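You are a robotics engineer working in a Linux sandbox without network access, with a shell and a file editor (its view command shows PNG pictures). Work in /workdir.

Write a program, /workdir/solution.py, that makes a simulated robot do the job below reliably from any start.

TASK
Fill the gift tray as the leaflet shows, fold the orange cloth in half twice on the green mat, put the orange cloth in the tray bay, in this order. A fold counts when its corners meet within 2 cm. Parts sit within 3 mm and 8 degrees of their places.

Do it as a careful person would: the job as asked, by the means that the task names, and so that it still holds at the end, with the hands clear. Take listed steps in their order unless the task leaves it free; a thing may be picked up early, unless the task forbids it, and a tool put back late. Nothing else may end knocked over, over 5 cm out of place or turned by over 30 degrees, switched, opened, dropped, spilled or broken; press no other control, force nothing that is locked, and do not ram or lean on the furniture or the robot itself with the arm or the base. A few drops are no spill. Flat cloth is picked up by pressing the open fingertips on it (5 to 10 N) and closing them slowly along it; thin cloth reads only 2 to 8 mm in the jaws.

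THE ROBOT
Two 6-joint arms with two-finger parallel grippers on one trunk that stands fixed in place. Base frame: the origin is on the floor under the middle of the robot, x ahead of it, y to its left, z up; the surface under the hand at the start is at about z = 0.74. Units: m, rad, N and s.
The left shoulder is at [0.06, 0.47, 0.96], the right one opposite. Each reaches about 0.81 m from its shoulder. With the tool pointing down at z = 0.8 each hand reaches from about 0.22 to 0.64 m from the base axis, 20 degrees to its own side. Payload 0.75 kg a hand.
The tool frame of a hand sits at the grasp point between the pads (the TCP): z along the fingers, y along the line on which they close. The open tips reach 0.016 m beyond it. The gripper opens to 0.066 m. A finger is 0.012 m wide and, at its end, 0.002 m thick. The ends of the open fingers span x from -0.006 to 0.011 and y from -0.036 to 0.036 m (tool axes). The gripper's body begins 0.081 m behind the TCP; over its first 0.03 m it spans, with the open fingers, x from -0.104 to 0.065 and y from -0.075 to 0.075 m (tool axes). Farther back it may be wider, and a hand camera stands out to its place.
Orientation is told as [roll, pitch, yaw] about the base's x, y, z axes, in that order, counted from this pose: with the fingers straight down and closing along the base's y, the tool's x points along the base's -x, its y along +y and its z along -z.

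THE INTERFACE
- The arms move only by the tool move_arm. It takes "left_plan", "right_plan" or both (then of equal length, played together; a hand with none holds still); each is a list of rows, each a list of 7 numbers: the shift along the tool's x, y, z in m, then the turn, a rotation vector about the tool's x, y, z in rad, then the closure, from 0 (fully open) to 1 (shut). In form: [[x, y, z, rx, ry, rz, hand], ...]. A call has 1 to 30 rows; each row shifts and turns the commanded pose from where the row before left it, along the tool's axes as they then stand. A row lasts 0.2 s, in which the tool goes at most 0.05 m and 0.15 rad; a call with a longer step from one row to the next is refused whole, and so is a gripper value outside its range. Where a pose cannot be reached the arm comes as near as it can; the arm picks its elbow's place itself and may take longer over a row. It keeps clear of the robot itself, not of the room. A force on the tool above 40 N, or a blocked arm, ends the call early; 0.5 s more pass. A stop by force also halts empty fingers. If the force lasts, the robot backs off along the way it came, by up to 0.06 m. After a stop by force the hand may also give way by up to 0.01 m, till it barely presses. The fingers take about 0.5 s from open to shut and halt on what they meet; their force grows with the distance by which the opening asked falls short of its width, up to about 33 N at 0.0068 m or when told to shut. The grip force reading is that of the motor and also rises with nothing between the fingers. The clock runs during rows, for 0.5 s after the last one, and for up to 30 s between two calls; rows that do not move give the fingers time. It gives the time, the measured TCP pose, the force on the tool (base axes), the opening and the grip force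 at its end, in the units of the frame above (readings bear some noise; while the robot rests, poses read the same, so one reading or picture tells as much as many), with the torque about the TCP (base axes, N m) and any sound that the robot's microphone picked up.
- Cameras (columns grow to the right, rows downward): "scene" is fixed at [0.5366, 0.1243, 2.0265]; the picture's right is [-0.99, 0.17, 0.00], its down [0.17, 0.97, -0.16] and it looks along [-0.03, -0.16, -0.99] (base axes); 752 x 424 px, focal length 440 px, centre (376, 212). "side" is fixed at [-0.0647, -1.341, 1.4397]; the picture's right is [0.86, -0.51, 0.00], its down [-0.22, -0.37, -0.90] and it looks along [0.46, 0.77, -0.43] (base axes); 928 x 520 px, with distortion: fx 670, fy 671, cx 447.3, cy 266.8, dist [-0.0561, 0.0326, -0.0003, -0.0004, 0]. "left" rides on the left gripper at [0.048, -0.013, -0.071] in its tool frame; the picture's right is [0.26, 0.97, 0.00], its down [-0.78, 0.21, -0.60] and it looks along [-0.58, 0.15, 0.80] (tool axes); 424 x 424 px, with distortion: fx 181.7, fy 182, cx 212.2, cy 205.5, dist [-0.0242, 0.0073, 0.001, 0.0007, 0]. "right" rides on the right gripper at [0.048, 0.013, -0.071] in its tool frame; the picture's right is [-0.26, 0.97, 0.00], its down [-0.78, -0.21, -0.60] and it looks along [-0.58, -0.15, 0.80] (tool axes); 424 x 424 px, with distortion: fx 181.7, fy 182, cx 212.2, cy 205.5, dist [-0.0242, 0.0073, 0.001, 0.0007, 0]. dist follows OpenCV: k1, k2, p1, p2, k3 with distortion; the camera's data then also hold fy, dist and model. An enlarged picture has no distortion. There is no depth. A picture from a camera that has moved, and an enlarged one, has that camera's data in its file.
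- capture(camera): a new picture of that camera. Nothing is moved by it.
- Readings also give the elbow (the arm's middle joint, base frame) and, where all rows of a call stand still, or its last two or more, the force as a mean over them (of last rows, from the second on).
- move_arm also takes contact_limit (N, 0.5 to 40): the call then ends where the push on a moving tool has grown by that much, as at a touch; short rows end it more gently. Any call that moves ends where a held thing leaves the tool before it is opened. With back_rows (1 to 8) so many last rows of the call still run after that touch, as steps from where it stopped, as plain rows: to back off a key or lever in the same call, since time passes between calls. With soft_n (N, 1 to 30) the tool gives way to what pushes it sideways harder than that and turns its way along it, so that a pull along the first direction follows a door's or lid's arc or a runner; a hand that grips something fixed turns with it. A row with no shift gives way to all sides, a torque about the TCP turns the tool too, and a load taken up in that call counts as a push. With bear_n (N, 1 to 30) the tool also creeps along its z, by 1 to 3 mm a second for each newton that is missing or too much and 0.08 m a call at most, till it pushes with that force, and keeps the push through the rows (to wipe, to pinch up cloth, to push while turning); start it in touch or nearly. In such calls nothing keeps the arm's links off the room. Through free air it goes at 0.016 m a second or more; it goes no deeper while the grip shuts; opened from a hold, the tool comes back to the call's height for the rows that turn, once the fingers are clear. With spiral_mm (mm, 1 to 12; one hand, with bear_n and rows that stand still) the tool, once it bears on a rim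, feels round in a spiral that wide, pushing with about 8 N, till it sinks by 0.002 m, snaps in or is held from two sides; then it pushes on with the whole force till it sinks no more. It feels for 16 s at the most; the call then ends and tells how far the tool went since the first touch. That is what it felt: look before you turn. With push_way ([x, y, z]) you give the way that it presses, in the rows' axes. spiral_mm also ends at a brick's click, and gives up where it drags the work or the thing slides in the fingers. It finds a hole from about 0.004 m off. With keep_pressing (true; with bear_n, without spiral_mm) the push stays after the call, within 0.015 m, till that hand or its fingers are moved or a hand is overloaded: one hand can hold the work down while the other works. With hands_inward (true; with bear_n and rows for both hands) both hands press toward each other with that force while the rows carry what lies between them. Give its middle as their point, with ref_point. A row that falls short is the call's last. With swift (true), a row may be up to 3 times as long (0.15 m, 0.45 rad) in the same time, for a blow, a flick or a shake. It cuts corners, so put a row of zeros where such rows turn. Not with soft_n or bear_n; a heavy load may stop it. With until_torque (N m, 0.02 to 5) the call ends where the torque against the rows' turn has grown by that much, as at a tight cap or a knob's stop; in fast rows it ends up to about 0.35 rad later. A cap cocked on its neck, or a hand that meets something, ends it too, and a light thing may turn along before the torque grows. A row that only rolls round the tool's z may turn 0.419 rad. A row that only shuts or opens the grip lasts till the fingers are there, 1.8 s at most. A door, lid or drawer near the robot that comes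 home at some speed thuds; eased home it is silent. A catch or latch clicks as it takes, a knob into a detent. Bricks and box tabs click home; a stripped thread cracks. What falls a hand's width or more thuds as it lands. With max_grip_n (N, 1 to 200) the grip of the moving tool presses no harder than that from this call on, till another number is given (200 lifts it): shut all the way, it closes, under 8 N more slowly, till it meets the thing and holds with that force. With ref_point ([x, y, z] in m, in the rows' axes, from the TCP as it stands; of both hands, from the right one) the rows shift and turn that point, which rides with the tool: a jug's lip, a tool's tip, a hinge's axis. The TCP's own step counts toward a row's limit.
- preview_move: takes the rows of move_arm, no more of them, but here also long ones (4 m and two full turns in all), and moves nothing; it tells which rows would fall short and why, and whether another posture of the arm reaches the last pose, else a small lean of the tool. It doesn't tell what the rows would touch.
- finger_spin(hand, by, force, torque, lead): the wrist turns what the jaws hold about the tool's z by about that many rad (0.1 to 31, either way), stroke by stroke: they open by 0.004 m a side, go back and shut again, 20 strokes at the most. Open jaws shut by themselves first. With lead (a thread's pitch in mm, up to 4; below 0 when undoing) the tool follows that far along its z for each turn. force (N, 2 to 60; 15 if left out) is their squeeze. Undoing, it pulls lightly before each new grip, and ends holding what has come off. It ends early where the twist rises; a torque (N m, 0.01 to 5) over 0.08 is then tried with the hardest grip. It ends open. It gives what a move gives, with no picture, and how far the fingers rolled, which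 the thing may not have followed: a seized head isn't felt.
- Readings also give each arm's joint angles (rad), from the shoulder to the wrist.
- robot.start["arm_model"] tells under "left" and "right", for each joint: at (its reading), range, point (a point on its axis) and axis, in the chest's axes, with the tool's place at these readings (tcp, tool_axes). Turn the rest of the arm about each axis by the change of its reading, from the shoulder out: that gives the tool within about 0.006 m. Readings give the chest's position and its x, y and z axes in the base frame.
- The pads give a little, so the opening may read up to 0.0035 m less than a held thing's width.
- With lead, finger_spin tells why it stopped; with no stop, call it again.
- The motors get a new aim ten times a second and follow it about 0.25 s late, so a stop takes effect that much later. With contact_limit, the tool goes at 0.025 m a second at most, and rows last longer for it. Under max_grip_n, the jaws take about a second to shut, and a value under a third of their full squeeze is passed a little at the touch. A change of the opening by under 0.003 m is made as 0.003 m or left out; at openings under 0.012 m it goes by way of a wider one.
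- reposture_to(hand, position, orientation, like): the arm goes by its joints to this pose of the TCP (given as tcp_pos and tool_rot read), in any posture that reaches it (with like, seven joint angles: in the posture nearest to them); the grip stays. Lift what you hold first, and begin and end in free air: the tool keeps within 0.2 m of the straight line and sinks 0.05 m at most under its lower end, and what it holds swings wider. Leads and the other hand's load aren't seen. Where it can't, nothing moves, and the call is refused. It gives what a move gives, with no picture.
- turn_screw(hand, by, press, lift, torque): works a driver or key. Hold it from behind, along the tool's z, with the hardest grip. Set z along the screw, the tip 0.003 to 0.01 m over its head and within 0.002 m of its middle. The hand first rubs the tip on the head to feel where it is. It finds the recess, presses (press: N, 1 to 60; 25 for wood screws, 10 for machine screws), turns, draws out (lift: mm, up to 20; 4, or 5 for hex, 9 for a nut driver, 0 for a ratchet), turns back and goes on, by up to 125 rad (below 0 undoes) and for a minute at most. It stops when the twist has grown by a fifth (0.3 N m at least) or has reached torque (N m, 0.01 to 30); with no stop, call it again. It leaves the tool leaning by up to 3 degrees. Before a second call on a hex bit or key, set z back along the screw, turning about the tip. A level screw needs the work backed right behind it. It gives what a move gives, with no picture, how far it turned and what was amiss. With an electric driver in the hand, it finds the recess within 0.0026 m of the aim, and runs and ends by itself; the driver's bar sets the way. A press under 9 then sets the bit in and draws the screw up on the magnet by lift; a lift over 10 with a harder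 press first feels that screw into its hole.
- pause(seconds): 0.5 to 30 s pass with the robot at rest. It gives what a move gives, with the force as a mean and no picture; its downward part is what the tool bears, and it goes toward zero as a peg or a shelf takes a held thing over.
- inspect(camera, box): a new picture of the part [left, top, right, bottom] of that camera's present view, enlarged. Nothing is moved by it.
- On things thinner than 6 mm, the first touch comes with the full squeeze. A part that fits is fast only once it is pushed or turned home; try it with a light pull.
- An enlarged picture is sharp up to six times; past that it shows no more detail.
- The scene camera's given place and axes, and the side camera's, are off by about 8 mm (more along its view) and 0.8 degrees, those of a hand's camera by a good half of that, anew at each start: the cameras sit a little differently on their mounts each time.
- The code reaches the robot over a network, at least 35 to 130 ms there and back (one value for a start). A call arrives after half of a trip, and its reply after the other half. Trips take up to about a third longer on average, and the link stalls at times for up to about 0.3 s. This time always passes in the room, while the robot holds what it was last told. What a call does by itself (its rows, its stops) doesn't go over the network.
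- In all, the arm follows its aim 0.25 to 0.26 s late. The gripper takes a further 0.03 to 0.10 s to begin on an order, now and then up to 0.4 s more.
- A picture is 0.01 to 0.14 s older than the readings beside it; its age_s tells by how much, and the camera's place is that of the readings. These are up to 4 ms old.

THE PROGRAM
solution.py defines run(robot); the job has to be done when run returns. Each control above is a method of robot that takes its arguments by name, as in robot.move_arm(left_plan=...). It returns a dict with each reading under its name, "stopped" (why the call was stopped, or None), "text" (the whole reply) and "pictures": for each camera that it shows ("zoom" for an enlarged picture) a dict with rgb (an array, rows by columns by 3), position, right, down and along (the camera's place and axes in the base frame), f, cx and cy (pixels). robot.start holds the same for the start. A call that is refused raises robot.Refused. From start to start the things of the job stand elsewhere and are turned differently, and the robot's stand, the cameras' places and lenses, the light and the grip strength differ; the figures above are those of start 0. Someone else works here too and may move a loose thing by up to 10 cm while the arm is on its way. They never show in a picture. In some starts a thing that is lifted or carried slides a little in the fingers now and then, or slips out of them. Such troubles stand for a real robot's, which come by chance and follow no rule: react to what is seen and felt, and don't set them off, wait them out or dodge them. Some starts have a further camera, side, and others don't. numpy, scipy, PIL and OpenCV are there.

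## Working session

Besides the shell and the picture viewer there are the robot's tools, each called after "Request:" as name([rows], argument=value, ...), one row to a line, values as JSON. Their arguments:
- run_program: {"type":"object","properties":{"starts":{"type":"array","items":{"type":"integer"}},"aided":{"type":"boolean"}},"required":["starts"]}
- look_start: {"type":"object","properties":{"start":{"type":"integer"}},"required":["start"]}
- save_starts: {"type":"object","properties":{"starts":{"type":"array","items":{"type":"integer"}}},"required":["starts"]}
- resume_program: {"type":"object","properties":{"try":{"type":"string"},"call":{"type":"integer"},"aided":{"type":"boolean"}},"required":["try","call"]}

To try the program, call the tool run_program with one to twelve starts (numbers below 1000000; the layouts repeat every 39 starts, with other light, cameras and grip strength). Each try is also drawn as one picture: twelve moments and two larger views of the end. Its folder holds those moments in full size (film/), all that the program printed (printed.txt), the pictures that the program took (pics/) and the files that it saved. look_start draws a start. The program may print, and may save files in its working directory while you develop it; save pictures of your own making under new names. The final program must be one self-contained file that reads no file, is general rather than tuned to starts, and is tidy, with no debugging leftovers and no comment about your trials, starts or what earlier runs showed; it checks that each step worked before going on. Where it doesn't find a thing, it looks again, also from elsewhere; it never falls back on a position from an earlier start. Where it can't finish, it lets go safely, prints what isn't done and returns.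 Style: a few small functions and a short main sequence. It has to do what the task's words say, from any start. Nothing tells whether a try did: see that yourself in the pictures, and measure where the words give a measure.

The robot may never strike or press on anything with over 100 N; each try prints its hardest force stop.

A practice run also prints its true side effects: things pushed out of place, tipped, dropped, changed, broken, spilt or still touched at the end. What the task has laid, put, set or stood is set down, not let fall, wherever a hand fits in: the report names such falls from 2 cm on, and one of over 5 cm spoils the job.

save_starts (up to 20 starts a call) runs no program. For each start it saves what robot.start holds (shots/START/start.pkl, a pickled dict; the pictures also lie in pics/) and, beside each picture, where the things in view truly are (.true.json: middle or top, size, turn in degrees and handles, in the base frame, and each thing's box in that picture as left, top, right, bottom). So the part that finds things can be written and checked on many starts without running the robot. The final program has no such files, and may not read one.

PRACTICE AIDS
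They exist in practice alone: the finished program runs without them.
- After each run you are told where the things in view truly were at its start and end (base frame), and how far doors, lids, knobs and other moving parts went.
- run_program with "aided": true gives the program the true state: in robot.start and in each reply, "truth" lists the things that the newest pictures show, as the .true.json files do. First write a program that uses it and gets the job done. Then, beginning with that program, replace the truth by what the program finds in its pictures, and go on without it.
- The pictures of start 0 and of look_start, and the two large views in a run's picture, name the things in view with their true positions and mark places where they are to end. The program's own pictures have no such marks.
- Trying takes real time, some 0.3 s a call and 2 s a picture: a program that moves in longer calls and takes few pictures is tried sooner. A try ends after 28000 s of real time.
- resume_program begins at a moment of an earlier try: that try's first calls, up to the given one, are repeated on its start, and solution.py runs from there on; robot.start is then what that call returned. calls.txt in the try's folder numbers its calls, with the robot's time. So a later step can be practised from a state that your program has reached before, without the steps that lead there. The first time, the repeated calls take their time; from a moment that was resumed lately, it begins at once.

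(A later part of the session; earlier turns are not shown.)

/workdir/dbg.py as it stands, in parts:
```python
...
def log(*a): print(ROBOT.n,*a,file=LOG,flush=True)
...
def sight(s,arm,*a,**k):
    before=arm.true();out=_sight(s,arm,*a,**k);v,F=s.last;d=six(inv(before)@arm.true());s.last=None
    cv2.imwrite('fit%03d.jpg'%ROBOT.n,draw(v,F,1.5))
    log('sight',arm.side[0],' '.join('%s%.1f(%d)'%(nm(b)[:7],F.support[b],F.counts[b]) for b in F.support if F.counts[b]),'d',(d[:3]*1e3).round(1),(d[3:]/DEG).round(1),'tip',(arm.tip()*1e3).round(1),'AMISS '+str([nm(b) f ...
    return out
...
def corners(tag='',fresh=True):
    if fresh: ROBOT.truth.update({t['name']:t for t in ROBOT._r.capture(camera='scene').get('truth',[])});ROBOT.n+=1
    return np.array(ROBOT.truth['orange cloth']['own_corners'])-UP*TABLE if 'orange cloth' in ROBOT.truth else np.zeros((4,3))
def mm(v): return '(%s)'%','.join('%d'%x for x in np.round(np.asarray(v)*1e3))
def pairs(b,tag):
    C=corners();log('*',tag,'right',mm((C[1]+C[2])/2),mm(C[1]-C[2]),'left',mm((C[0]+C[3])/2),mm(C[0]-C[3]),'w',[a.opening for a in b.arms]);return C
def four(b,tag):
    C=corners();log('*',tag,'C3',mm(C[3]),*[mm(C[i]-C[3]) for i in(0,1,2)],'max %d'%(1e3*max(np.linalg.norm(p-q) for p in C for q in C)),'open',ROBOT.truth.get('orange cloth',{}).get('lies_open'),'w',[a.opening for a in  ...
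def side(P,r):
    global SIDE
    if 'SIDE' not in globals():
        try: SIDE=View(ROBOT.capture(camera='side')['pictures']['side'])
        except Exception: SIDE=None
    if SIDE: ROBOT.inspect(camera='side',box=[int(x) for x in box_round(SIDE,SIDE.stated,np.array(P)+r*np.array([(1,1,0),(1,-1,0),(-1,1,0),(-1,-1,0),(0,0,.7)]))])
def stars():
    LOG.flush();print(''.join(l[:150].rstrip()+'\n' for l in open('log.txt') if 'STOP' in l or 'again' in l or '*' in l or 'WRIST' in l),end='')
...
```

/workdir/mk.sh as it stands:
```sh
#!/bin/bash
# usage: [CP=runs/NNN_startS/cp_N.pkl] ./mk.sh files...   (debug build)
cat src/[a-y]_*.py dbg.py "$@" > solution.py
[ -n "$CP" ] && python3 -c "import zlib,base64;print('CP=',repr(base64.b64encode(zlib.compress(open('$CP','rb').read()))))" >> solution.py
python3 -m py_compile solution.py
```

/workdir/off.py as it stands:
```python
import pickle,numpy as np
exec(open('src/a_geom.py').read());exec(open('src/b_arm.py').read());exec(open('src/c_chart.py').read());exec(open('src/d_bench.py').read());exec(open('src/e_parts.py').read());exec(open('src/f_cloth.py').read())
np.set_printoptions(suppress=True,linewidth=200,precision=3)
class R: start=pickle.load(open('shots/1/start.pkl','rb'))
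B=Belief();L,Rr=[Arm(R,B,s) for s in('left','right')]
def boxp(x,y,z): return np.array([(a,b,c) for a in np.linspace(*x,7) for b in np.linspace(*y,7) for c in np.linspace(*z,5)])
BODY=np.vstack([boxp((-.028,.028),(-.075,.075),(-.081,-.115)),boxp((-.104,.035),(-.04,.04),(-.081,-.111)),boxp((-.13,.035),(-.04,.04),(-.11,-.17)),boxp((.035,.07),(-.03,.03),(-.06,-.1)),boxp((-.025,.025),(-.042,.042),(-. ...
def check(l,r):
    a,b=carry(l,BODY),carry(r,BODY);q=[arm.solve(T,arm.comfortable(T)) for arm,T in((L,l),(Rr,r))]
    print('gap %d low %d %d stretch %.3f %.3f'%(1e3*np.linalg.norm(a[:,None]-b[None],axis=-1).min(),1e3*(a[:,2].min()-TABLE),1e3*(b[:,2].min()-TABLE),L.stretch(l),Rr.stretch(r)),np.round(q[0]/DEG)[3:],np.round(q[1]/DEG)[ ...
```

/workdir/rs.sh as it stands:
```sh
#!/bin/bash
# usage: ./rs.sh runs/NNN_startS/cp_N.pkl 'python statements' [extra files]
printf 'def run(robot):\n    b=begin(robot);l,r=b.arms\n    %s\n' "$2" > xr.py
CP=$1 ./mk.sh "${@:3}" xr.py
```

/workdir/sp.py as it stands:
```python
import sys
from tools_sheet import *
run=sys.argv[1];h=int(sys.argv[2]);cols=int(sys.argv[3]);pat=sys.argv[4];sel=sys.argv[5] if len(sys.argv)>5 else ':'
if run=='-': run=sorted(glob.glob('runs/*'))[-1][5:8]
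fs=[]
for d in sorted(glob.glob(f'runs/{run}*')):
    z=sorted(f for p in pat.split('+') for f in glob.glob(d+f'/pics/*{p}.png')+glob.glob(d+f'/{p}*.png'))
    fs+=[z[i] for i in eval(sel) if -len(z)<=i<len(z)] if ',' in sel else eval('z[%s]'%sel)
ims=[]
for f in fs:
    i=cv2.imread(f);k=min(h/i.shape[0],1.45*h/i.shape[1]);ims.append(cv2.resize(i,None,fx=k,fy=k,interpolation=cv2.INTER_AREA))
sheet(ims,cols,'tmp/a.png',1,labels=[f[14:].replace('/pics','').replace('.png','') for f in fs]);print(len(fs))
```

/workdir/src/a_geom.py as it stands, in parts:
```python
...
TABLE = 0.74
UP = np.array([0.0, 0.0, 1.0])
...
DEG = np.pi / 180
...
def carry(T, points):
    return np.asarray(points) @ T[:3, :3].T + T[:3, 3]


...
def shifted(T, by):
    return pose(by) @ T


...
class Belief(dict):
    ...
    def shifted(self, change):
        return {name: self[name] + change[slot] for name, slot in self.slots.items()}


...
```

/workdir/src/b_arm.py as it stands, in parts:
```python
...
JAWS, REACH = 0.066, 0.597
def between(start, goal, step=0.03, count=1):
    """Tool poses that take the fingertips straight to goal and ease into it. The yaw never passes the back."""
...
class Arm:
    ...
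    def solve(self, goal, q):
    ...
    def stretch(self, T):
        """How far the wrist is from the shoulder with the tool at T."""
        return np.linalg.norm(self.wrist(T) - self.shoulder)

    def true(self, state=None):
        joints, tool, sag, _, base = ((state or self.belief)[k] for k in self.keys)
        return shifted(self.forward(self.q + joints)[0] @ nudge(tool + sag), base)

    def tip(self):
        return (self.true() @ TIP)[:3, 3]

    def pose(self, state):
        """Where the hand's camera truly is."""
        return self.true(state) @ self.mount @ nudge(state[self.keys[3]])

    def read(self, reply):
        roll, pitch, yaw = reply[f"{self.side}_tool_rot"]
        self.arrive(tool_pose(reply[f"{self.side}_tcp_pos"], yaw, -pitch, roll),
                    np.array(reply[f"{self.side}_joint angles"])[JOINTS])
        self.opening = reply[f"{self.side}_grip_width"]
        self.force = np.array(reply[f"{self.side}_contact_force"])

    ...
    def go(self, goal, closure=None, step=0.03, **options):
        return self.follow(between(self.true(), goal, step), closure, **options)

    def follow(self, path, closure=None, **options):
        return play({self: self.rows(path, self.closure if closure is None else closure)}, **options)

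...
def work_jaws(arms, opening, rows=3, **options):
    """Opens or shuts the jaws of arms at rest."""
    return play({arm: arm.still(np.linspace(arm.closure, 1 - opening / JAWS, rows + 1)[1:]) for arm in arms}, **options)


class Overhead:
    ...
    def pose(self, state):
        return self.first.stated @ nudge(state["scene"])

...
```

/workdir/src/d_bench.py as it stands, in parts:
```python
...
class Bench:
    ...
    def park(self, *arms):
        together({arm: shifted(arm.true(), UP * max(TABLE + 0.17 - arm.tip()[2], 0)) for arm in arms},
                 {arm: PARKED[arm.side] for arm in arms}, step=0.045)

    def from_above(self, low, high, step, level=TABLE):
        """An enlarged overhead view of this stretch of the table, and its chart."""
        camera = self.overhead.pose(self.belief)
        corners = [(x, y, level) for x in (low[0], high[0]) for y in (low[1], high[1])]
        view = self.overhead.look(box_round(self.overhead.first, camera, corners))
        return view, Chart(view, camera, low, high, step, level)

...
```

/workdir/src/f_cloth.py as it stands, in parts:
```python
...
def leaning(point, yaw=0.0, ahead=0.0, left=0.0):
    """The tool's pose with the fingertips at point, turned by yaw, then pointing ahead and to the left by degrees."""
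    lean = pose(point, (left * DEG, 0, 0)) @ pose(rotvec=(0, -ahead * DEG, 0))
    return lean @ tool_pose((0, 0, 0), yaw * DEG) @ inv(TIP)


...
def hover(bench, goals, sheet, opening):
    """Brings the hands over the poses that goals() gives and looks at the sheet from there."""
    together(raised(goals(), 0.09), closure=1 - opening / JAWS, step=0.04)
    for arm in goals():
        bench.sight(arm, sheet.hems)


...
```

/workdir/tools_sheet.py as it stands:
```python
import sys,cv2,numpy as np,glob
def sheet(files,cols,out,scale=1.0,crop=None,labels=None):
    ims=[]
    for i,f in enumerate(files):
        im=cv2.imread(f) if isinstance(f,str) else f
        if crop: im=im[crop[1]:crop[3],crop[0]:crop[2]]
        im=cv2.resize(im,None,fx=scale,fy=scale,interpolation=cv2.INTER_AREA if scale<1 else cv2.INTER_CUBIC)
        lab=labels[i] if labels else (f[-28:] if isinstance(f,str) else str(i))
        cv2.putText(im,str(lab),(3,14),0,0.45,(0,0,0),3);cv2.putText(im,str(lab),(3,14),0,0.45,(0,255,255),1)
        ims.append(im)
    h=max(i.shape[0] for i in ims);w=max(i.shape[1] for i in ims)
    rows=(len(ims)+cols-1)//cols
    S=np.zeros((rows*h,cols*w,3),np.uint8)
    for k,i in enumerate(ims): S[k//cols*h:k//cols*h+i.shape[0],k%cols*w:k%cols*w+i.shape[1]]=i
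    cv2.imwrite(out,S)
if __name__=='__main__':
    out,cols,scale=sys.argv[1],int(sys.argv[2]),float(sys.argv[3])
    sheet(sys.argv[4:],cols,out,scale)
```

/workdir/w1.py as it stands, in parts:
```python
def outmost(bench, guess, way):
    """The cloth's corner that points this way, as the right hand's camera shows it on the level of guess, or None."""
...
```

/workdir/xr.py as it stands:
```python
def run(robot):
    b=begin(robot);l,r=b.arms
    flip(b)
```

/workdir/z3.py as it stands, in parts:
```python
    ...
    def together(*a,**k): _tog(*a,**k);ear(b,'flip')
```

View /workdir/tmp/a.png

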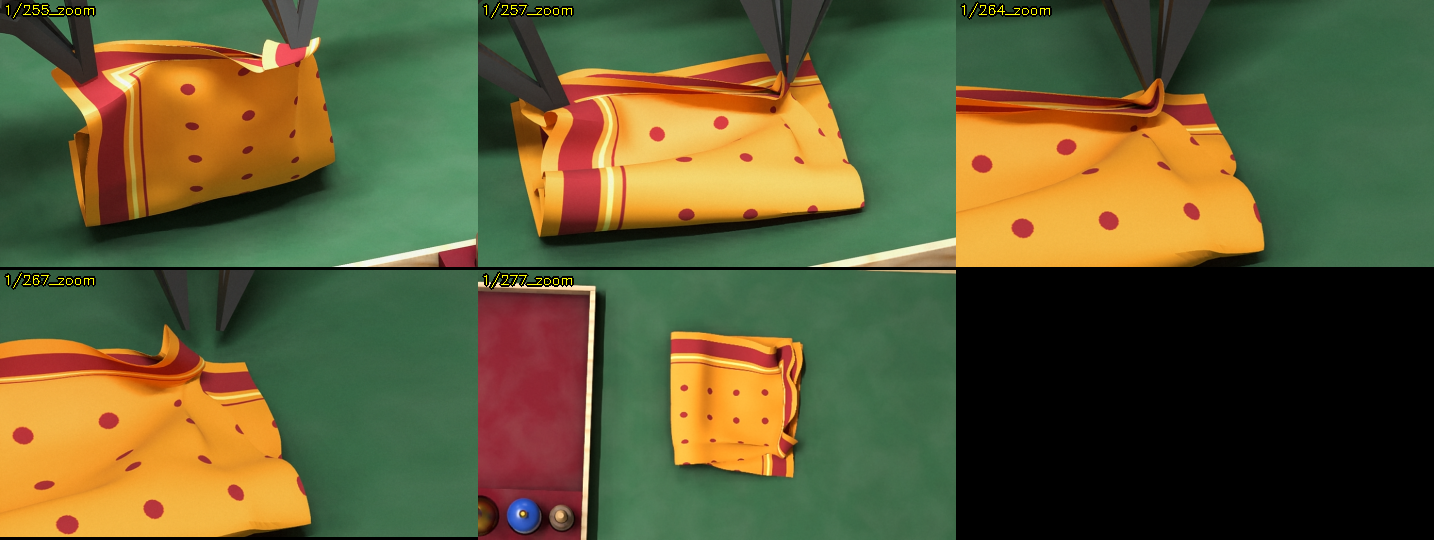

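```bash
cd /workdir; cat >> off.py <<'E'
def track(ways,ql,qr):
    """ways: list of (left pose,right pose)"""
    prev=None
    for l,r in ways:
        lo=[9,9];gap=9;st=[0,0]
        if prev:
            n=max(len(between(prev[0],l,.02)),len(between(prev[1],r,.02)));P=zip(between(prev[0],l,.02,n),between(prev[1],r,.02,n))
        else: P=[(l,r)]
        for a,b in P:
            ql,qr=L.solve(a,ql),Rr.solve(b,qr);lo=np.minimum(lo,[ql[4],qr[4]]);st=np.maximum(st,[L.stretch(a),Rr.stretch(b)])
            A,Bb=carry(a,BODY),carry(b,BODY);gap=min(gap,np.linalg.norm(A[:,None]-Bb[None],axis=-1).min())
        print('gap %d low %d %d stretch %.3f %.3f q5 %d %d'%(1e3*gap,1e3*(A[:,2].min()-TABLE),1e3*(Bb[:,2].min()-TABLE),*st,*(lo/DEG)),np.round(ql/DEG)[3:],np.round(qr/DEG)[3:]);prev=l,r
E
python3 - <<'E'
exec(open('off.py').read())
s=.117
def hands(x,y,h,phi,la,ls,ra,rs,rise=0):
    d=np.sqrt(s*s-rise**2)/2*np.array([np.cos(phi*DEG),np.sin(phi*DEG),0]);c=np.array([x,y,TABLE+h])
    return leaning(c+d+UP*rise,phi-90,la,ls),leaning(c-d,phi,ra,rs)
W=[(.395,0,.017,10,0,-20,0,52,.06),(.385,0.01,.1,10,0,-30,0,45,.03),(.38,0.02,.2,10,0,-35,0,35),(.37,0.02,.35,10,0,-35,0,30),(.36,0.02,.35,45,0,-35,0,30),(.36,0.02,.35,90,0,-35,0,35),(.355,0.03,.35,135,25,-30,0,40),(.355,0.06,.35,179,35,-25,10,45),(.355,0.10,.32,179,35,-15,15,55),(.355,0,.24,179,35,-20,5,35),(.355,-.135,.155,179,35,-30,0,10),(.355,-.058,.07,179,35,-20,0,10),(.355,.026,.022,179,35,-10,5,20)]
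track([hands(*w) for w in W],np.array([40,45,87,14,55,-60])*DEG,np.array([42,43,105,103,39,-47])*DEG)
E
```

```text
gap 53 low 120 15 stretch 0.552 0.416 q5 58 34 [ 16.  58. -42.] [103.  35. -57.]
gap 40 low 161 108 stretch 0.546 0.420 q5 52 29 [ 28.  53. -52.] [ 70.  29. -19.]
gap 10 low 222 220 stretch 0.522 0.472 q5 53 30 [ 32.  57. -53.] [29. 45. 27.]
gap 4 low 372 376 stretch 0.577 0.552 q5 59 48 [ 26.  81. -38.] [17. 76. 45.]
gap 1 low 370 376 stretch 0.574 0.552 q5 75 74 [27. 76. -7.] [18. 75.  6.]
gap 35 low 372 374 stretch 0.542 0.541 q5 71 71 [27. 71. 38.] [ 25.  72. -47.]
gap 65 low 366 364 stretch 0.498 0.551 q5 51 70 [-11.  52. 117.] [ 29.  70. -94.]
gap 17 low 357 356 stretch 0.454 0.567 q5 53 57 [-31.  57. 175.] [  21.   57. -129.]
gap 7 low 334 308 stretch 0.447 0.556 q5 58 35 [-32.  62. 174.] [  27.   35. -132.]
gap 5 low 251 260 stretch 0.459 0.537 q5 50 37 [-38.  51. 175.] [  25.   53. -141.]
gap 10 low 151 203 stretch 0.531 0.513 q5 43 54 [-44.  43. 175.] [   8.   64. -142.]
gap 5 low 81 118 stretch 0.521 0.516 q5 38 57 [-53.  38. 175.] [   8.   58. -136.]
gap 1 low 39 58 stretch 0.466 0.536 q5 36 43 [-59.  37. 175.] [  12.   44. -133.]
```

```bash
cd /workdir; python3 - <<'E'
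exec(open('off.py').read())
s=.117
def hands(x,y,h,phi,la,ls,ra,rs,rise=0,lead=0):
    d=np.sqrt(s*s-rise**2)/2*np.array([np.cos(phi*DEG),np.sin(phi*DEG),0]);c=np.array([x,y,TABLE+h])
    return leaning(c+d+UP*rise,phi-90,la,ls),leaning(c-d,phi-179.9+lead,ra,rs)
W=[(.395,0,.017,5,0,-20,0,52,.06),(.385,0.01,.1,15,0,-30,0,52,.03),(.38,0.02,.2,40,0,-35,0,45,0,10),(.37,0.02,.35,75,0,-35,0,35),(.36,0.02,.35,110,0,-30,0,35),(.355,0.03,.35,145,10,-25,0,40),(.355,0.06,.35,180,15,-20,5,45),(.355,0.10,.32,180,15,-10,10,55),(.355,0,.24,180,15,-15,0,35),(.355,-.135,.155,180,15,-30,0,10),(.355,-.058,.07,180,15,-20,0,10),(.355,.026,.022,180,15,-10,0,20)]
track([hands(*w) for w in W],np.array([40,45,87,14,55,-60])*DEG,np.array([42,43,105,103,39,133])*DEG)
E
```

```text
gap 51 low 121 16 stretch 0.555 0.413 q5 59 34 [ 16.  59. -46.] [105.  34. 126.]
gap 56 low 160 96 stretch 0.549 0.409 q5 52 31 [ 28.  52. -47.] [ 92.  32. 133.]
gap 60 low 221 192 stretch 0.517 0.424 q5 53 32 [ 33.  55. -27.] [ 52.  38. 142.]
gap 83 low 370 364 stretch 0.525 0.523 q5 57 41 [28. 74. 22.] [ 25.  70. 148.]
gap 85 low 374 364 stretch 0.524 0.540 q5 73 71 [21. 74. 63.] [ 26.  73. 111.]
gap 64 low 377 361 stretch 0.509 0.559 q5 68 71 [  6.  69. 112.] [30. 72. 76.]
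gap 36 low 381 359 stretch 0.501 0.580 q5 69 65 [ -4.  71. 155.] [27. 65. 47.]
gap 28 low 358 311 stretch 0.496 0.571 q5 73 42 [ -9.  76. 154.] [34. 42. 41.]
gap 28 low 275 262 stretch 0.502 0.551 q5 62 44 [ -9.  62. 161.] [28. 61. 35.]
gap 25 low 174 203 stretch 0.541 0.529 q5 42 61 [ -7.  42. 168.] [ 9. 65. 36.]
gap 7 low 101 118 stretch 0.532 0.521 q5 35 59 [-12.  35. 169.] [ 8. 59. 42.]
gap 7 low 60 61 stretch 0.480 0.553 q5 33 51 [-18.  33. 171.] [16. 52. 41.]
```

```bash
cd /workdir; cat > w2.py <<'E'
def lift2(b,sheet,end,out=.012,inn=0,opening=.036):
    arm,end=b.left,np.r_[end[:2],TABLE]+(out,inn,0)
    arm.go(leaning(end+(0,0.1,0.1),-45,0,-10),step=0.045)
    hover(b,lambda:{arm:leaning(end,-89,0,-20)},sheet,opening)
    arm.go(leaning(end+UP*0.019,-89,0,-20),step=0.015);arm.go(leaning(end+UP*0.007,-89,0,-20),step=0.004)
    work_jaws([arm],0,8)
    arm.go(leaning(end+(-0.025,0.01,0.08),-89,0,-20),step=0.012)
def scoop3(b,corner,dx=.014,deep=.02,h=.005):
    arm=b.right;corner=corner+(.008,0,.008)
    def low_finger(x,y,z,opening=JAWS): return leaning((corner[0]+x,corner[1]+y,TABLE+z),-175,0,52)@pose((0,-opening/2,0))
    R=[];arm.go(leaning((.33,-.3,.95),-90,0,20),0,step=.045)
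    for k,(x,y,z) in enumerate(((.03,-.06,.06),(-.025,-.04,.035))):
        arm.go(low_finger(x,y,z),0,step=(.04,.015)[k]);b.sight(arm)
        p=outmost(b,corner,(-1,-1,0));e=arm.pose(b.belief)[:3,3];R.append((p,(e-p)/(e-p)[2]))
    (p,u),(q,v)=R;dz=(q-p)@(u-v)/((u-v)@(u-v)+.04);C=corners()+UP*TABLE
    log('* pred',mm(corner-C[1]),'tri',mm((p+q+dz*(u+v))/2-C[1]),'C2',mm(C[2]-C[1]),'z',mm(C[1:3,2]-TABLE))
    corner=(p+q+dz*(u+v))/2
    arm.go(low_finger(0.035,-0.025,h+.005),step=0.012);arm.go(low_finger(0.035,-0.025,h),step=0.005)
    arm.follow(between(arm.true(),low_finger(0.035,deep,h),0.008))
    arm.go(low_finger(dx,deep,h),step=0.008)
    shares=np.r_[np.linspace(.1,1,10),1,1]
    arm.follow([low_finger(dx,deep+0.005*t,h+0.008*t,JAWS*(1-t)) for t in shares],shares)
def swing(b):
    left,right=b.arms;s=np.linalg.norm(left.tip()-right.tip());log('* span %.3f'%s,left.opening,right.opening);b.span=s
    together(*[hands(b,*w) for w in[(.385,0.01,.1,15,0,-30,0,52,.03),(.38,0.02,.2,40,0,-35,0,45,0,10),(.37,0.02,.35,75,0,-35,0,35)]],step=.015)
    together(*[hands(b,*w) for w in[(.36,0.02,.35,110,0,-30,0,35),(.355,0.03,.35,145,10,-25,0,40),(.355,0.06,.35,180,25,-20,5,45),(.355,0.11,.345,180,25,-10,10,55)]],step=.015)
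    b.robot.pause(seconds=2);pairs(b,'hung');side([(.355,.11,TABLE+.15)],.18)
def hands(b,x,y,h,phi,la,ls,ra,rs,rise=0,lead=0):
    d=np.sqrt(b.span**2-rise**2)/2*np.array([np.cos(phi*DEG),np.sin(phi*DEG),0]);c=np.array([x,y,TABLE+h])
    return {b.left:leaning(c+d+UP*rise,min(phi-89,72),la,ls),b.right:leaning(c-d,phi-180+lead,ra,rs)}
def slay(b,short=.022):
    left,right=b.arms
    together(*[hands(b,*w) for w in[(.355,.10,.315,180,28,-10,10,52),(.355,.06,.28,180,30,-12,5,45),(.355,-.03,.22,180,32,-15,0,30),(.355,-.135,.155,180,32,-30,0,10)]],step=.012)
    b.robot.pause(seconds=1);C=pairs(b,'half');side([(.355,-.05,TABLE+.03)],.14)
    c=(C[0]+C[3])/2;x=c[0]-.016-b.span/2
    together(*[hands(b,x,c[1]-s,*w) for s,*w in[(.16,.115,180,32,-25,0,10),(.11,.07,180,32,-20,0,10),(.06,.04,180,32,-15,0,12),(short,.015,180,32,-10,0,18)]],step=.012)
    side([(.355,-.02,TABLE)],.11);t=right.tip();work_jaws(b.arms,.02,3)
    together({a:shifted(a.true(),UP*.05) for a in b.arms},step=.01);b.park(*b.arms);C=four(b,'FOLD2');log('* fell',mm((C[1]-t)[:2]),mm((C[2]-t)[:2]));side([(.355,-.02,TABLE)],.11);b.from_above((.24,-.17),(.52,.14),.01);stars()
E
./rs.sh runs/081_start1/cp_195.pkl "sh=find_cloth(b);b.last=None;lift2(b,sh,b.end,.018);scoop3(b,sh.points(b.belief)[2]);cp(b,'scooped');side([r.tip()+(.05,0,.02)],.1);swing(b);slay(b)" w1.py w2.py
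```

```text
(no output)
```

Request:
resume_program(try="081_start1", call=195, aided=true)

```text
start 1: the program ran to its end; ended at 358 s after 41 calls; force stops 0; side effects: none; picture: runs/097_start1/film.png
truly, at the start (base frame, m): incense stand middle [0.493, -0.096, 0.757], turned 58.0 degrees; blue powder jar middle [0.398, -0.11, 0.765], turned -89.0 degrees; brass bell middle [0.353, -0.034, 0.779], turned 152.0 degrees; green powder jar middle [0.579, -0.018, 0.765], turned -121.0 degrees; brass candlestick middle [0.477, -0.012, 0.763], turned -71.0 degrees; white candle middle [0.261, -0.127, 0.765], turned -165.0 degrees; stubby incense stick middle [0.26, -0.024, 0.758], turned -95.0 degrees; orange cloth middle [0.484, 0.206, 0.742], its own corners [[0.321, 0.377, 0.74], [0.307, 0.048, 0.74], [0.647, 0.033, 0.74], [0.661, 0.363, 0.74]], 100% lying open; green mat top [0.547, 0.02, 0.74], turned -90.0 degrees; tray bay top [0.365, -0.285, 0.745], turned -90.0 degrees; red-lined gift tray middle [0.396, -0.285, 0.752], turned -90.0 degrees
truly, at the end (base frame, m): incense stand middle [0.511, -0.191, 0.769], turned 57.0 degrees; blue powder jar middle [0.511, -0.232, 0.777], turned -80.0 degrees; brass bell middle [0.513, -0.283, 0.791], turned 151.0 degrees; green powder jar middle [0.511, -0.331, 0.777], turned 148.0 degrees; brass candlestick middle [0.512, -0.377, 0.775], turned -56.0 degrees; white candle middle [0.513, -0.377, 0.807], turned -166.0 degrees; stubby incense stick middle [0.512, -0.191, 0.792], turned -96.0 degrees; orange cloth middle [0.374, 0.128, 0.742], its own corners [[0.293, 0.294, 0.74], [0.31, -0.041, 0.741], [0.307, -0.048, 0.74], [0.29, 0.291, 0.74]], 47% lying open; green mat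 top [0.547, 0.02, 0.74], turned -90.0 degrees; tray bay top [0.365, -0.285, 0.745], turned -90.0 degrees; red-lined gift tray middle [0.396, -0.285, 0.752], turned -90.0 degrees; leaflet middle [0.781, -0.178, 0.873], turned -89.0 degrees
truly, parts that move: teal box lid flap turns from 90 (shut) to 0 (open) degrees: 0 at the start, 0 to 0 on the way, 0 at the end; teal box left lid wing turns from 90 (shut) to 0 (open) degrees: 0 at the start, 0 to 0 on the way, 0 at the end; teal box lid turns from 90 (shut) to 0 (open) degrees: 0 at the start, 0 to 0 on the way, 0 at the end
211 * pred (-1,-1,7) tri (6,-10,4) C2 (-2,-7,-1) z (1,0)
218 * span 0.118 0.0 0.0
222 * hung right (308,-44,1) (3,7,1) left (292,292,0) (3,3,0) w [0.0, 0.0]
223 WRIST left 42 0.532 [ 77.  41.  68. -39.  42. 175.]
226 * half right (308,-44,1) (3,7,1) left (292,292,0) (3,3,0) w [0.0, 0.0]
227 WRIST left 33 0.524 [ 96.  15. 159. -91.  33. 175.]
227 WRIST right 64 0.708 [72. 70.  8.  5. 73. 72.]
234 * FOLD2 C3 (290,291,0) (3,3,0) (20,-332,1) (17,-339,0) max 342 open 0.47 w [0.0188, 0.0199]
234 * fell (-85,37) (-88,30)
```

```bash
cd /workdir; python3 sp.py - 330 3 zoom -6:
```

```text
6
```

View /workdir/tmp/a.png

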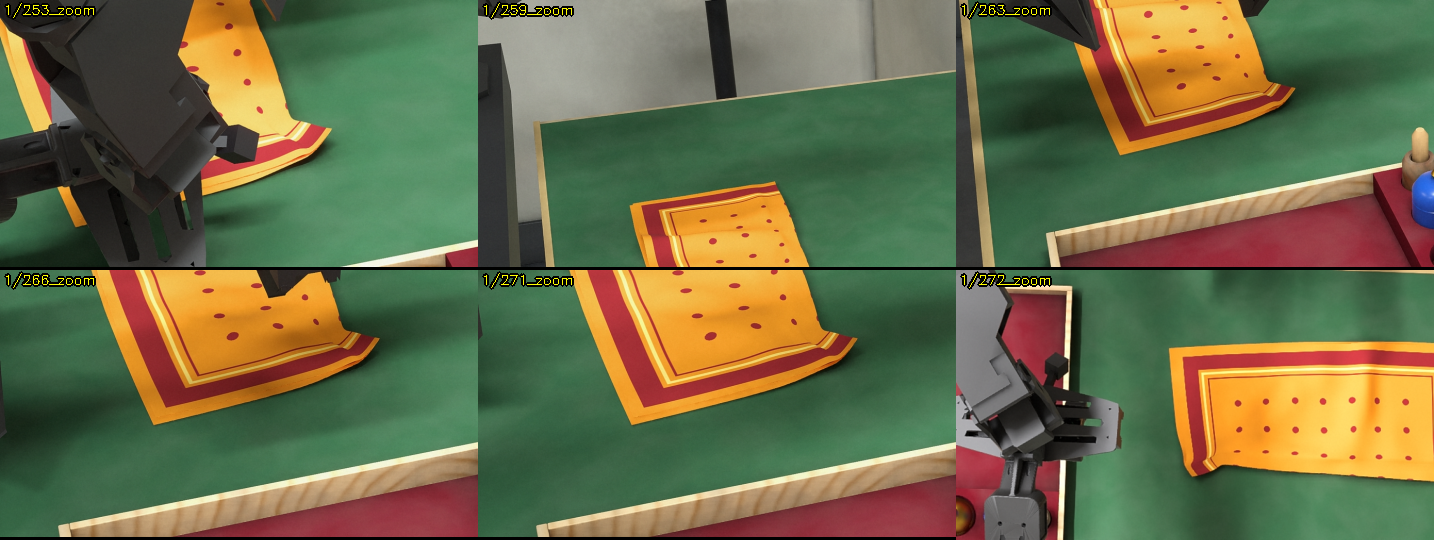

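```bash
cd /workdir; sed -i 's/UP\*0.007,-89/UP*0.004,-89/' w2.py; sed -i 's/    work_jaws(\[arm\],0,8)$/    work_jaws([arm],0,8);assert arm.opening>.0005/' w2.py; sed -i 's/(.355,0.06,.35,180,25,-20,5,45)/(.355,0.06,.35,180,22,-20,5,45)/; s/min(phi-89,72)/min(phi-89,62)/' w2.py
./rs.sh runs/081_start1/cp_195.pkl "sh=find_cloth(b);b.last=None;lift2(b,sh,b.end,.010);scoop3(b,sh.points(b.belief)[2]);cp(b,'scooped');side([r.tip()+(.05,0,.02)],.1);swing(b);slay(b)" w1.py w2.py
```

```text
(no output)
```

Request:
resume_program(try="081_start1", call=195, aided=true)

```text
start 1: the program ran to its end; ended at 367 s after 40 calls; force stops 0; side effects: none; picture: runs/098_start1/film.png
truly, at the start (base frame, m): incense stand middle [0.493, -0.096, 0.757], turned 58.0 degrees; blue powder jar middle [0.398, -0.11, 0.765], turned -89.0 degrees; brass bell middle [0.353, -0.034, 0.779], turned 152.0 degrees; green powder jar middle [0.579, -0.018, 0.765], turned -121.0 degrees; brass candlestick middle [0.477, -0.012, 0.763], turned -71.0 degrees; white candle middle [0.261, -0.127, 0.765], turned -165.0 degrees; stubby incense stick middle [0.26, -0.024, 0.758], turned -95.0 degrees; orange cloth middle [0.484, 0.206, 0.742], its own corners [[0.321, 0.377, 0.74], [0.307, 0.048, 0.74], [0.647, 0.033, 0.74], [0.661, 0.363, 0.74]], 100% lying open; green mat top [0.547, 0.02, 0.74], turned -90.0 degrees; tray bay top [0.365, -0.285, 0.745], turned -90.0 degrees; red-lined gift tray middle [0.396, -0.285, 0.752], turned -90.0 degrees
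truly, at the end (base frame, m): incense stand middle [0.511, -0.191, 0.769], turned 57.0 degrees; blue powder jar middle [0.511, -0.232, 0.777], turned -80.0 degrees; brass bell middle [0.513, -0.283, 0.791], turned 151.0 degrees; green powder jar middle [0.511, -0.331, 0.777], turned 148.0 degrees; brass candlestick middle [0.512, -0.377, 0.775], turned -56.0 degrees; white candle middle [0.513, -0.377, 0.807], turned -166.0 degrees; stubby incense stick middle [0.512, -0.191, 0.792], turned -96.0 degrees; orange cloth middle [0.333, -0.025, 0.756], its own corners [[0.401, 0.068, 0.74], [0.373, 0.023, 0.791], [0.362, 0.049, 0.768], [0.395, 0.061, 0.759]], 22% lying open; green mat top [0.547, 0.02, 0.74], turned -90.0 degrees; tray bay top [0.365, -0.285, 0.745], turned -90.0 degrees; gold parcel middle [0.337, -0.675, 0.757], turned -85.0 degrees; wick packet middle [0.447, -0.675, 0.755], turned -93.0 degrees; teal box lid flap middle [0.412, -0.783, 0.741], turned to 0.0 degrees (shut 90.0, open 0.0); teal box left lid wing middle [0.276, -0.896, 0.741], turned to 0.0 degrees (shut 90.0, open 0.0); teal box lid middle [0.412, -0.899, 0.741], turned to 0.0 degrees (shut 90.0, open 0.0)
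truly, parts that move: teal box lid flap turns from 90 (shut) to 0 (open) degrees: 0 at the start, 0 to 0 on the way, 0 at the end; teal box left lid wing turns from 90 (shut) to 0 (open) degrees: 0 at the start, 0 to 0 on the way, 0 at the end; teal box lid turns from 90 (shut) to 0 (open) degrees: 0 at the start, 0 to 0 on the way, 0 at the end
211 * pred (-5,-1,-8) tri (1,-8,1) C2 (-7,-7,0) z (16,16)
218 * span 0.109 0.002 0.0017
222 * hung right (410,98,350) (0,-7,4) left (380,122,44) (17,-27,-2) w [0.002, 0.0017]
223 WRIST left 42 0.534 [ 76.  41.  68. -38.  42. 169.]
226 * half right (412,-138,171) (1,-2,8) left (400,64,11) (3,7,-21) w [0.002, 0.0017]
227 WRIST left 34 0.529 [ 76.  35. 107. -58.  34. 175.]
233 * FOLD2 C3 (395,61,19) (6,7,-19) (-22,-38,32) (-33,-12,9) max 73 open 0.22 w [0.0199, 0.0196]
233 * fell (-11,8) (-22,34)
```

```bash
cd /workdir; python3 sp.py - 330 3 zoom -6:
```

```text
6
```

View /workdir/tmp/a.png

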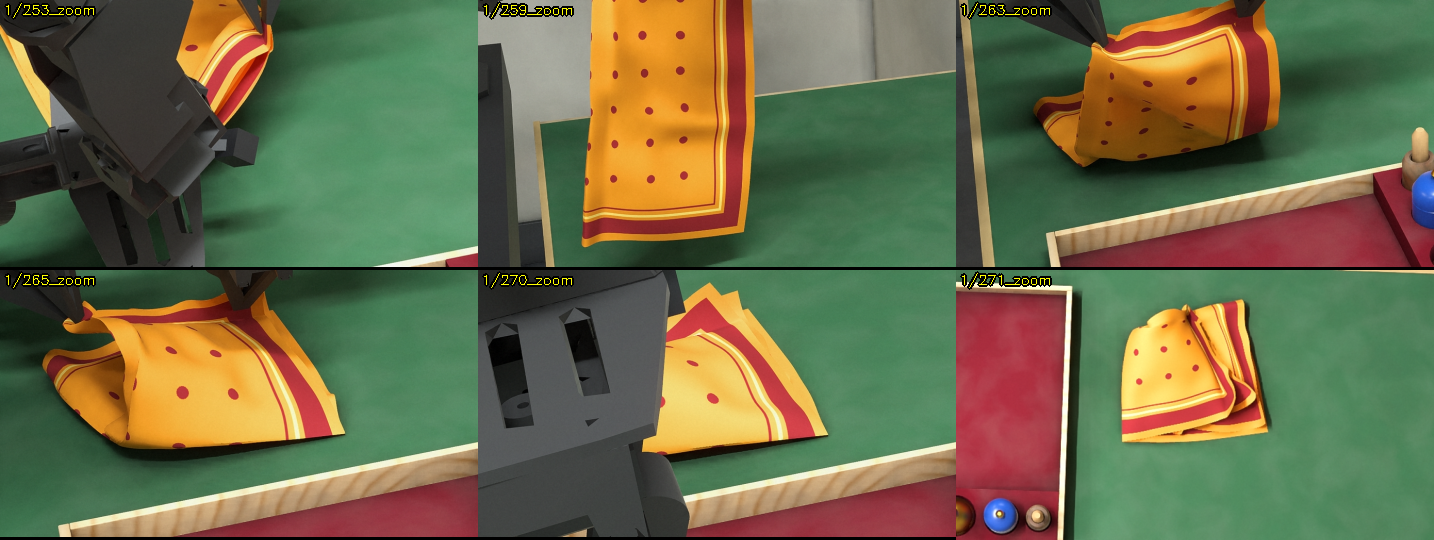

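```bash
cd /workdir; python3 - <<'E'
exec(open('off.py').read())
s=.115
def hands(x,y,h,phi,ly,la,ls,ry,ra,rs):
    d=s/2*np.array([np.cos(phi*DEG),np.sin(phi*DEG),0]);c=np.array([x,y,TABLE+h])
    return leaning(c+d,ly,la,ls),leaning(c-d,ry,ra,rs)
for W in ([(.355,0.06,.35,180,75,15,-20,0,5,45),(.355,0.11,.33,180,75,15,-10,0,10,55),(.355,-.135,.155,180,75,15,-25,-10,-5,10),(.355,-.058,.07,180,75,18,-5,-20,-8,10),(.355,.026,.015,180,75,20,5,-25,-8,20)],
  [(.355,0.06,.35,180,60,15,-20,0,5,45),(.355,-.135,.155,180,60,15,-25,0,-10,10),(.355,-.058,.07,180,60,20,-5,0,-10,10),(.355,.026,.015,180,60,25,5,0,-8,22)]):
  track([hands(*w) for w in W],np.array([40,45,87,0,70,140])*DEG,np.array([62,43,65,27,65,47])*DEG);print()
E
```

```text
gap 31 low 380 359 stretch 0.502 0.580 q5 71 65 [ -4.  72. 140.] [27. 65. 47.]
gap 24 low 369 321 stretch 0.496 0.574 q5 73 44 [ -8.  77. 137.] [31. 45. 44.]
gap 15 low 180 201 stretch 0.558 0.559 q5 51 46 [ -8.  52. 152.] [12. 71. 44.]
gap 21 low 110 115 stretch 0.554 0.541 q5 52 68 [-18.  59. 155.] [14. 69. 58.]
gap 23 low 51 49 stretch 0.529 0.571 q5 53 62 [-26.  53. 160.] [22. 62. 62.]

gap 34 low 380 359 stretch 0.502 0.580 q5 71 65 [ -4.  72. 124.] [27. 65. 47.]
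gap 26 low 180 198 stretch 0.559 0.573 q5 51 65 [ -8.  52. 137.] [14. 77. 33.]
gap 21 low 107 113 stretch 0.554 0.547 q5 52 71 [-21.  58. 142.] [15. 72. 38.]
gap 26 low 46 47 stretch 0.526 0.568 q5 52 60 [-32.  53. 151.] [24. 60. 35.]
```

```bash
cd /workdir; cat > w3.py <<'E'
def hands(b,x,y,h,phi,ly,la,ls,ry,ra,rs,rise=0):
    d=np.sqrt(b.span**2-rise**2)/2*np.array([np.cos(phi*DEG),np.sin(phi*DEG),0]);c=np.array([x,y,TABLE+h])
    return {b.left:leaning(c+d+UP*rise,ly,la,ls),b.right:leaning(c-d,ry,ra,rs)}
def swing(b):
    left,right=b.arms;b.span=np.linalg.norm(left.tip()-right.tip())+.008;log('* span %.3f'%b.span,left.opening,right.opening)
    together(*[hands(b,*w) for w in[(.385,0.01,.1,15,-75,0,-30,-165,0,52,.03),(.38,0.02,.2,40,-50,0,-35,-130,0,45),(.37,0.02,.35,75,-15,0,-35,-105,0,35)]],step=.015)
    together(*[hands(b,*w) for w in[(.36,0.02,.35,110,15,0,-30,-70,0,35),(.355,0.03,.35,145,40,10,-25,-35,0,40),(.355,0.06,.35,180,60,15,-20,0,5,45),(.355,0.115,.33,180,60,15,-10,0,10,55)]],step=.015)
    b.robot.pause(seconds=2);pairs(b,'hung')
def slay(b,short=.022):
    left,right=b.arms
    together(*[hands(b,*w) for w in[(.355,.09,.30,180,60,15,-10,0,8,50),(.355,.04,.27,180,60,15,-12,0,3,42),(.355,-.04,.215,180,60,15,-15,0,-3,30)]],step=.012);pairs(b,'touch');side([(.355,.02,TABLE+.03)],.12)
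    together(hands(b,.355,-.135,.155,180,60,15,-25,0,-10,10),step=.012)
    b.robot.pause(seconds=1);C=pairs(b,'half');side([(.355,-.05,TABLE+.03)],.14)
    c=(C[0]+C[3])/2;x=c[0]-.012-b.span/2
    together(*[hands(b,x,c[1]-s,*w) for s,*w in[(.16,.115,180,60,17,-15,0,-10,10),(.11,.07,180,60,20,-5,0,-10,10),(.06,.04,180,60,22,0,0,-10,15),(short,.015,180,60,25,5,0,-8,22)]],step=.012)
    side([(.355,-.02,TABLE)],.11);t=right.tip();log('*',mm(left.tip()),mm(t));work_jaws(b.arms,.02,3);side([(.355,-.02,TABLE)],.11)
    together({a:shifted(a.true(),(0,.015,.05)) for a in b.arms},step=.01);b.park(*b.arms);C=four(b,'FOLD2');log('* fell',mm((C[1]-t)[:2]),mm((C[2]-t)[:2]));side([(.355,-.02,TABLE)],.11);b.from_above((.24,-.17),(.52,.14),.01);stars()
E
./rs.sh runs/098_start1/cp_218.pkl "swing(b);slay(b)" w1.py w2.py w3.py
```

```text
Traceback (most recent call last):
  File "<string>", line 1, in <module>
    import zlib,base64;print('CP=',repr(base64.b64encode(zlib.compress(open('runs/098_start1/cp_218.pkl','rb').read()))))
                                                                       ~~~~^^^^^^^^^^^^^^^^^^^^^^^^^^^^^^^^^^^
FileNotFoundError: [Errno 2] No such file or directory: 'runs/098_start1/cp_218.pkl'
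```

Request:
resume_program(try="098_start1", call=218, aided=true)

```text
start 1: the program crashed; ended at 330 s after 0 calls; force stops 0; side effects: gift cloth is still touched; picture: runs/099_start1/film.png
truly, at the start (base frame, m): incense stand middle [0.493, -0.096, 0.757], turned 58.0 degrees; blue powder jar middle [0.398, -0.11, 0.765], turned -89.0 degrees; brass bell middle [0.353, -0.034, 0.779], turned 152.0 degrees; green powder jar middle [0.579, -0.018, 0.765], turned -121.0 degrees; brass candlestick middle [0.477, -0.012, 0.763], turned -71.0 degrees; white candle middle [0.261, -0.127, 0.765], turned -165.0 degrees; stubby incense stick middle [0.26, -0.024, 0.758], turned -95.0 degrees; orange cloth middle [0.484, 0.206, 0.742], its own corners [[0.321, 0.377, 0.74], [0.307, 0.048, 0.74], [0.647, 0.033, 0.74], [0.661, 0.363, 0.74]], 100% lying open; green mat top [0.547, 0.02, 0.74], turned -90.0 degrees; tray bay top [0.365, -0.285, 0.745], turned -90.0 degrees; red-lined gift tray middle [0.396, -0.285, 0.752], turned -90.0 degrees
truly, at the end (base frame, m): incense stand middle [0.511, -0.191, 0.769], turned 57.0 degrees; blue powder jar middle [0.511, -0.232, 0.777], turned -80.0 degrees; brass bell middle [0.513, -0.283, 0.791], turned 151.0 degrees; green powder jar middle [0.511, -0.331, 0.777], turned 148.0 degrees; brass candlestick middle [0.512, -0.377, 0.775], turned -56.0 degrees; white candle middle [0.513, -0.377, 0.807], turned -166.0 degrees; stubby incense stick middle [0.512, -0.191, 0.792], turned -96.0 degrees; orange cloth middle [0.378, 0.13, 0.753], its own corners [[0.288, 0.288, 0.74], [0.33, -0.037, 0.772], [0.323, -0.043, 0.774], [0.285, 0.283, 0.74]], 43% lying open; green mat top [0.547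, 0.02, 0.74], turned -90.0 degrees; tray bay top [0.365, -0.285, 0.745], turned -90.0 degrees; red-lined gift tray middle [0.396, -0.285, 0.752], turned -90.0 degrees; leaflet middle [0.781, -0.178, 0.873], turned -89.0 degrees
truly, parts that move: teal box lid flap turns from 90 (shut) to 0 (open) degrees: 0 at the start, 0 to 0 on the way, 0 at the end; teal box left lid wing turns from 90 (shut) to 0 (open) degrees: 0 at the start, 0 to 0 on the way, 0 at the end; teal box lid turns from 90 (shut) to 0 (open) degrees: 0 at the start, 0 to 0 on the way, 0 at the end
Traceback (most recent call last):
  File "solution.py", line 1500, in run
    b=begin(robot);l,r=b.arms
  File "solution.py", line 1352, in begin
    ROBOT=Counted(robot);return Bench(ROBOT)
                                ~~~~~^^^^^^^
  File "solution.py", line 765, in __init__
    self.left, self.right = self.arms = [Arm(robot, self.belief, side) for side in ("left", "right")]
                                         ~~~^^^^^^^^^^^^^^^^^^^^^^^^^^
  File "solution.py", line 500, in __init__
    self.mount = inv(self.forward(self.q)[0]) @ View(robot.start["pictures"][side]).stated
                                                     ~~~~~~~~~~~~~~~~~~~~~~~^^^^^^
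KeyError: 'left'
```

```bash
cd /workdir; python3 sp.py - 330 3 zoom -6:
```

```text
1
```

View /workdir/tmp/a.png

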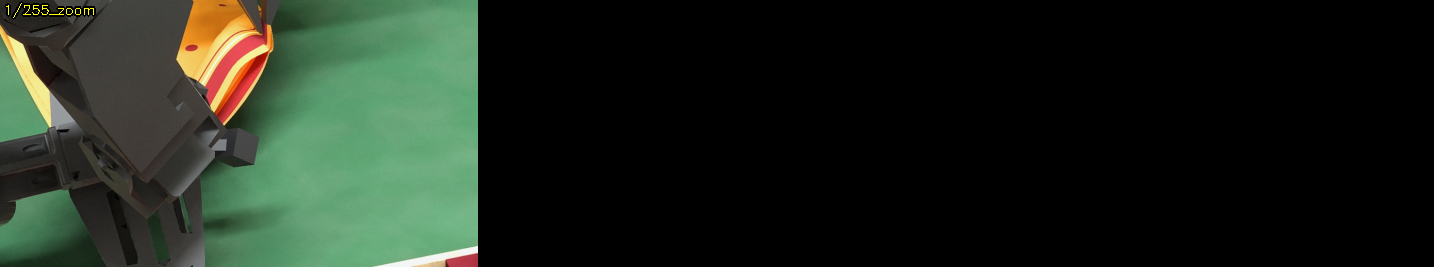

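```bash
cd /workdir; ls runs/098_start1/cp*; ./rs.sh $(ls runs/098_start1/cp*) "swing(b);slay(b)" w1.py w2.py w3.py
```

```text
runs/098_start1/cp_216.pkl
```

Request:
resume_program(try="098_start1", call=218, aided=true)

```text
start 1: the program ran to its end; ended at 367 s after 21 calls; force stops 0; side effects: none; picture: runs/100_start1/film.png
truly, at the start (base frame, m): incense stand middle [0.493, -0.096, 0.757], turned 58.0 degrees; blue powder jar middle [0.398, -0.11, 0.765], turned -89.0 degrees; brass bell middle [0.353, -0.034, 0.779], turned 152.0 degrees; green powder jar middle [0.579, -0.018, 0.765], turned -121.0 degrees; brass candlestick middle [0.477, -0.012, 0.763], turned -71.0 degrees; white candle middle [0.261, -0.127, 0.765], turned -165.0 degrees; stubby incense stick middle [0.26, -0.024, 0.758], turned -95.0 degrees; orange cloth middle [0.484, 0.206, 0.742], its own corners [[0.321, 0.377, 0.74], [0.307, 0.048, 0.74], [0.647, 0.033, 0.74], [0.661, 0.363, 0.74]], 100% lying open; green mat top [0.547, 0.02, 0.74], turned -90.0 degrees; tray bay top [0.365, -0.285, 0.745], turned -90.0 degrees; red-lined gift tray middle [0.396, -0.285, 0.752], turned -90.0 degrees
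truly, at the end (base frame, m): incense stand middle [0.511, -0.191, 0.769], turned 57.0 degrees; blue powder jar middle [0.511, -0.232, 0.777], turned -80.0 degrees; brass bell middle [0.513, -0.283, 0.791], turned 151.0 degrees; green powder jar middle [0.511, -0.331, 0.777], turned 148.0 degrees; brass candlestick middle [0.512, -0.377, 0.775], turned -56.0 degrees; white candle middle [0.513, -0.377, 0.807], turned -166.0 degrees; stubby incense stick middle [0.512, -0.191, 0.792], turned -96.0 degrees; orange cloth middle [0.318, -0.012, 0.749], its own corners [[0.39, 0.067, 0.74], [0.362, 0.056, 0.774], [0.359, 0.056, 0.775], [0.38, 0.073, 0.753]], 22% lying open; green mat top [0.547, 0.02, 0.74], turned -90.0 degrees; tray bay top [0.365, -0.285, 0.745], turned -90.0 degrees; gold parcel middle [0.337, -0.675, 0.757], turned -85.0 degrees; wick packet middle [0.447, -0.675, 0.755], turned -93.0 degrees; teal box lid flap middle [0.412, -0.783, 0.741], turned to 0.0 degrees (shut 90.0, open 0.0); teal box left lid wing middle [0.276, -0.896, 0.741], turned to 0.0 degrees (shut 90.0, open 0.0); teal box lid middle [0.412, -0.899, 0.741], turned to 0.0 degrees (shut 90.0, open 0.0)
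truly, parts that move: teal box lid flap turns from 90 (shut) to 0 (open) degrees: 0 at the start, 0 to 0 on the way, 0 at the end; teal box left lid wing turns from 90 (shut) to 0 (open) degrees: 0 at the start, 0 to 0 on the way, 0 at the end; teal box lid turns from 90 (shut) to 0 (open) degrees: 0 at the start, 0 to 0 on the way, 0 at the end
216 * span 0.117 0.002 0.0017
220 * hung right (414,102,336) (-1,-5,2) left (386,132,31) (23,-21,2) w [0.002, 0.0017]
222 * touch right (419,-50,226) (0,-3,4) left (376,103,3) (19,-17,-6) w [0.002, 0.0017]
227 * half right (420,-137,174) (1,-2,5) left (380,77,6) (15,-12,-11) w [0.002, 0.0017]
230 * (253,17,781) (369,36,767)
235 * FOLD2 C3 (380,73,13) (10,-6,-13) (-18,-17,21) (-21,-17,22) max 48 open 0.22 w [0.0199, 0.0202]
235 * fell (-7,20) (-10,20)
```

```bash
cd /workdir; python3 sp.py - 330 3 zoom -6:
```

```text
6
```

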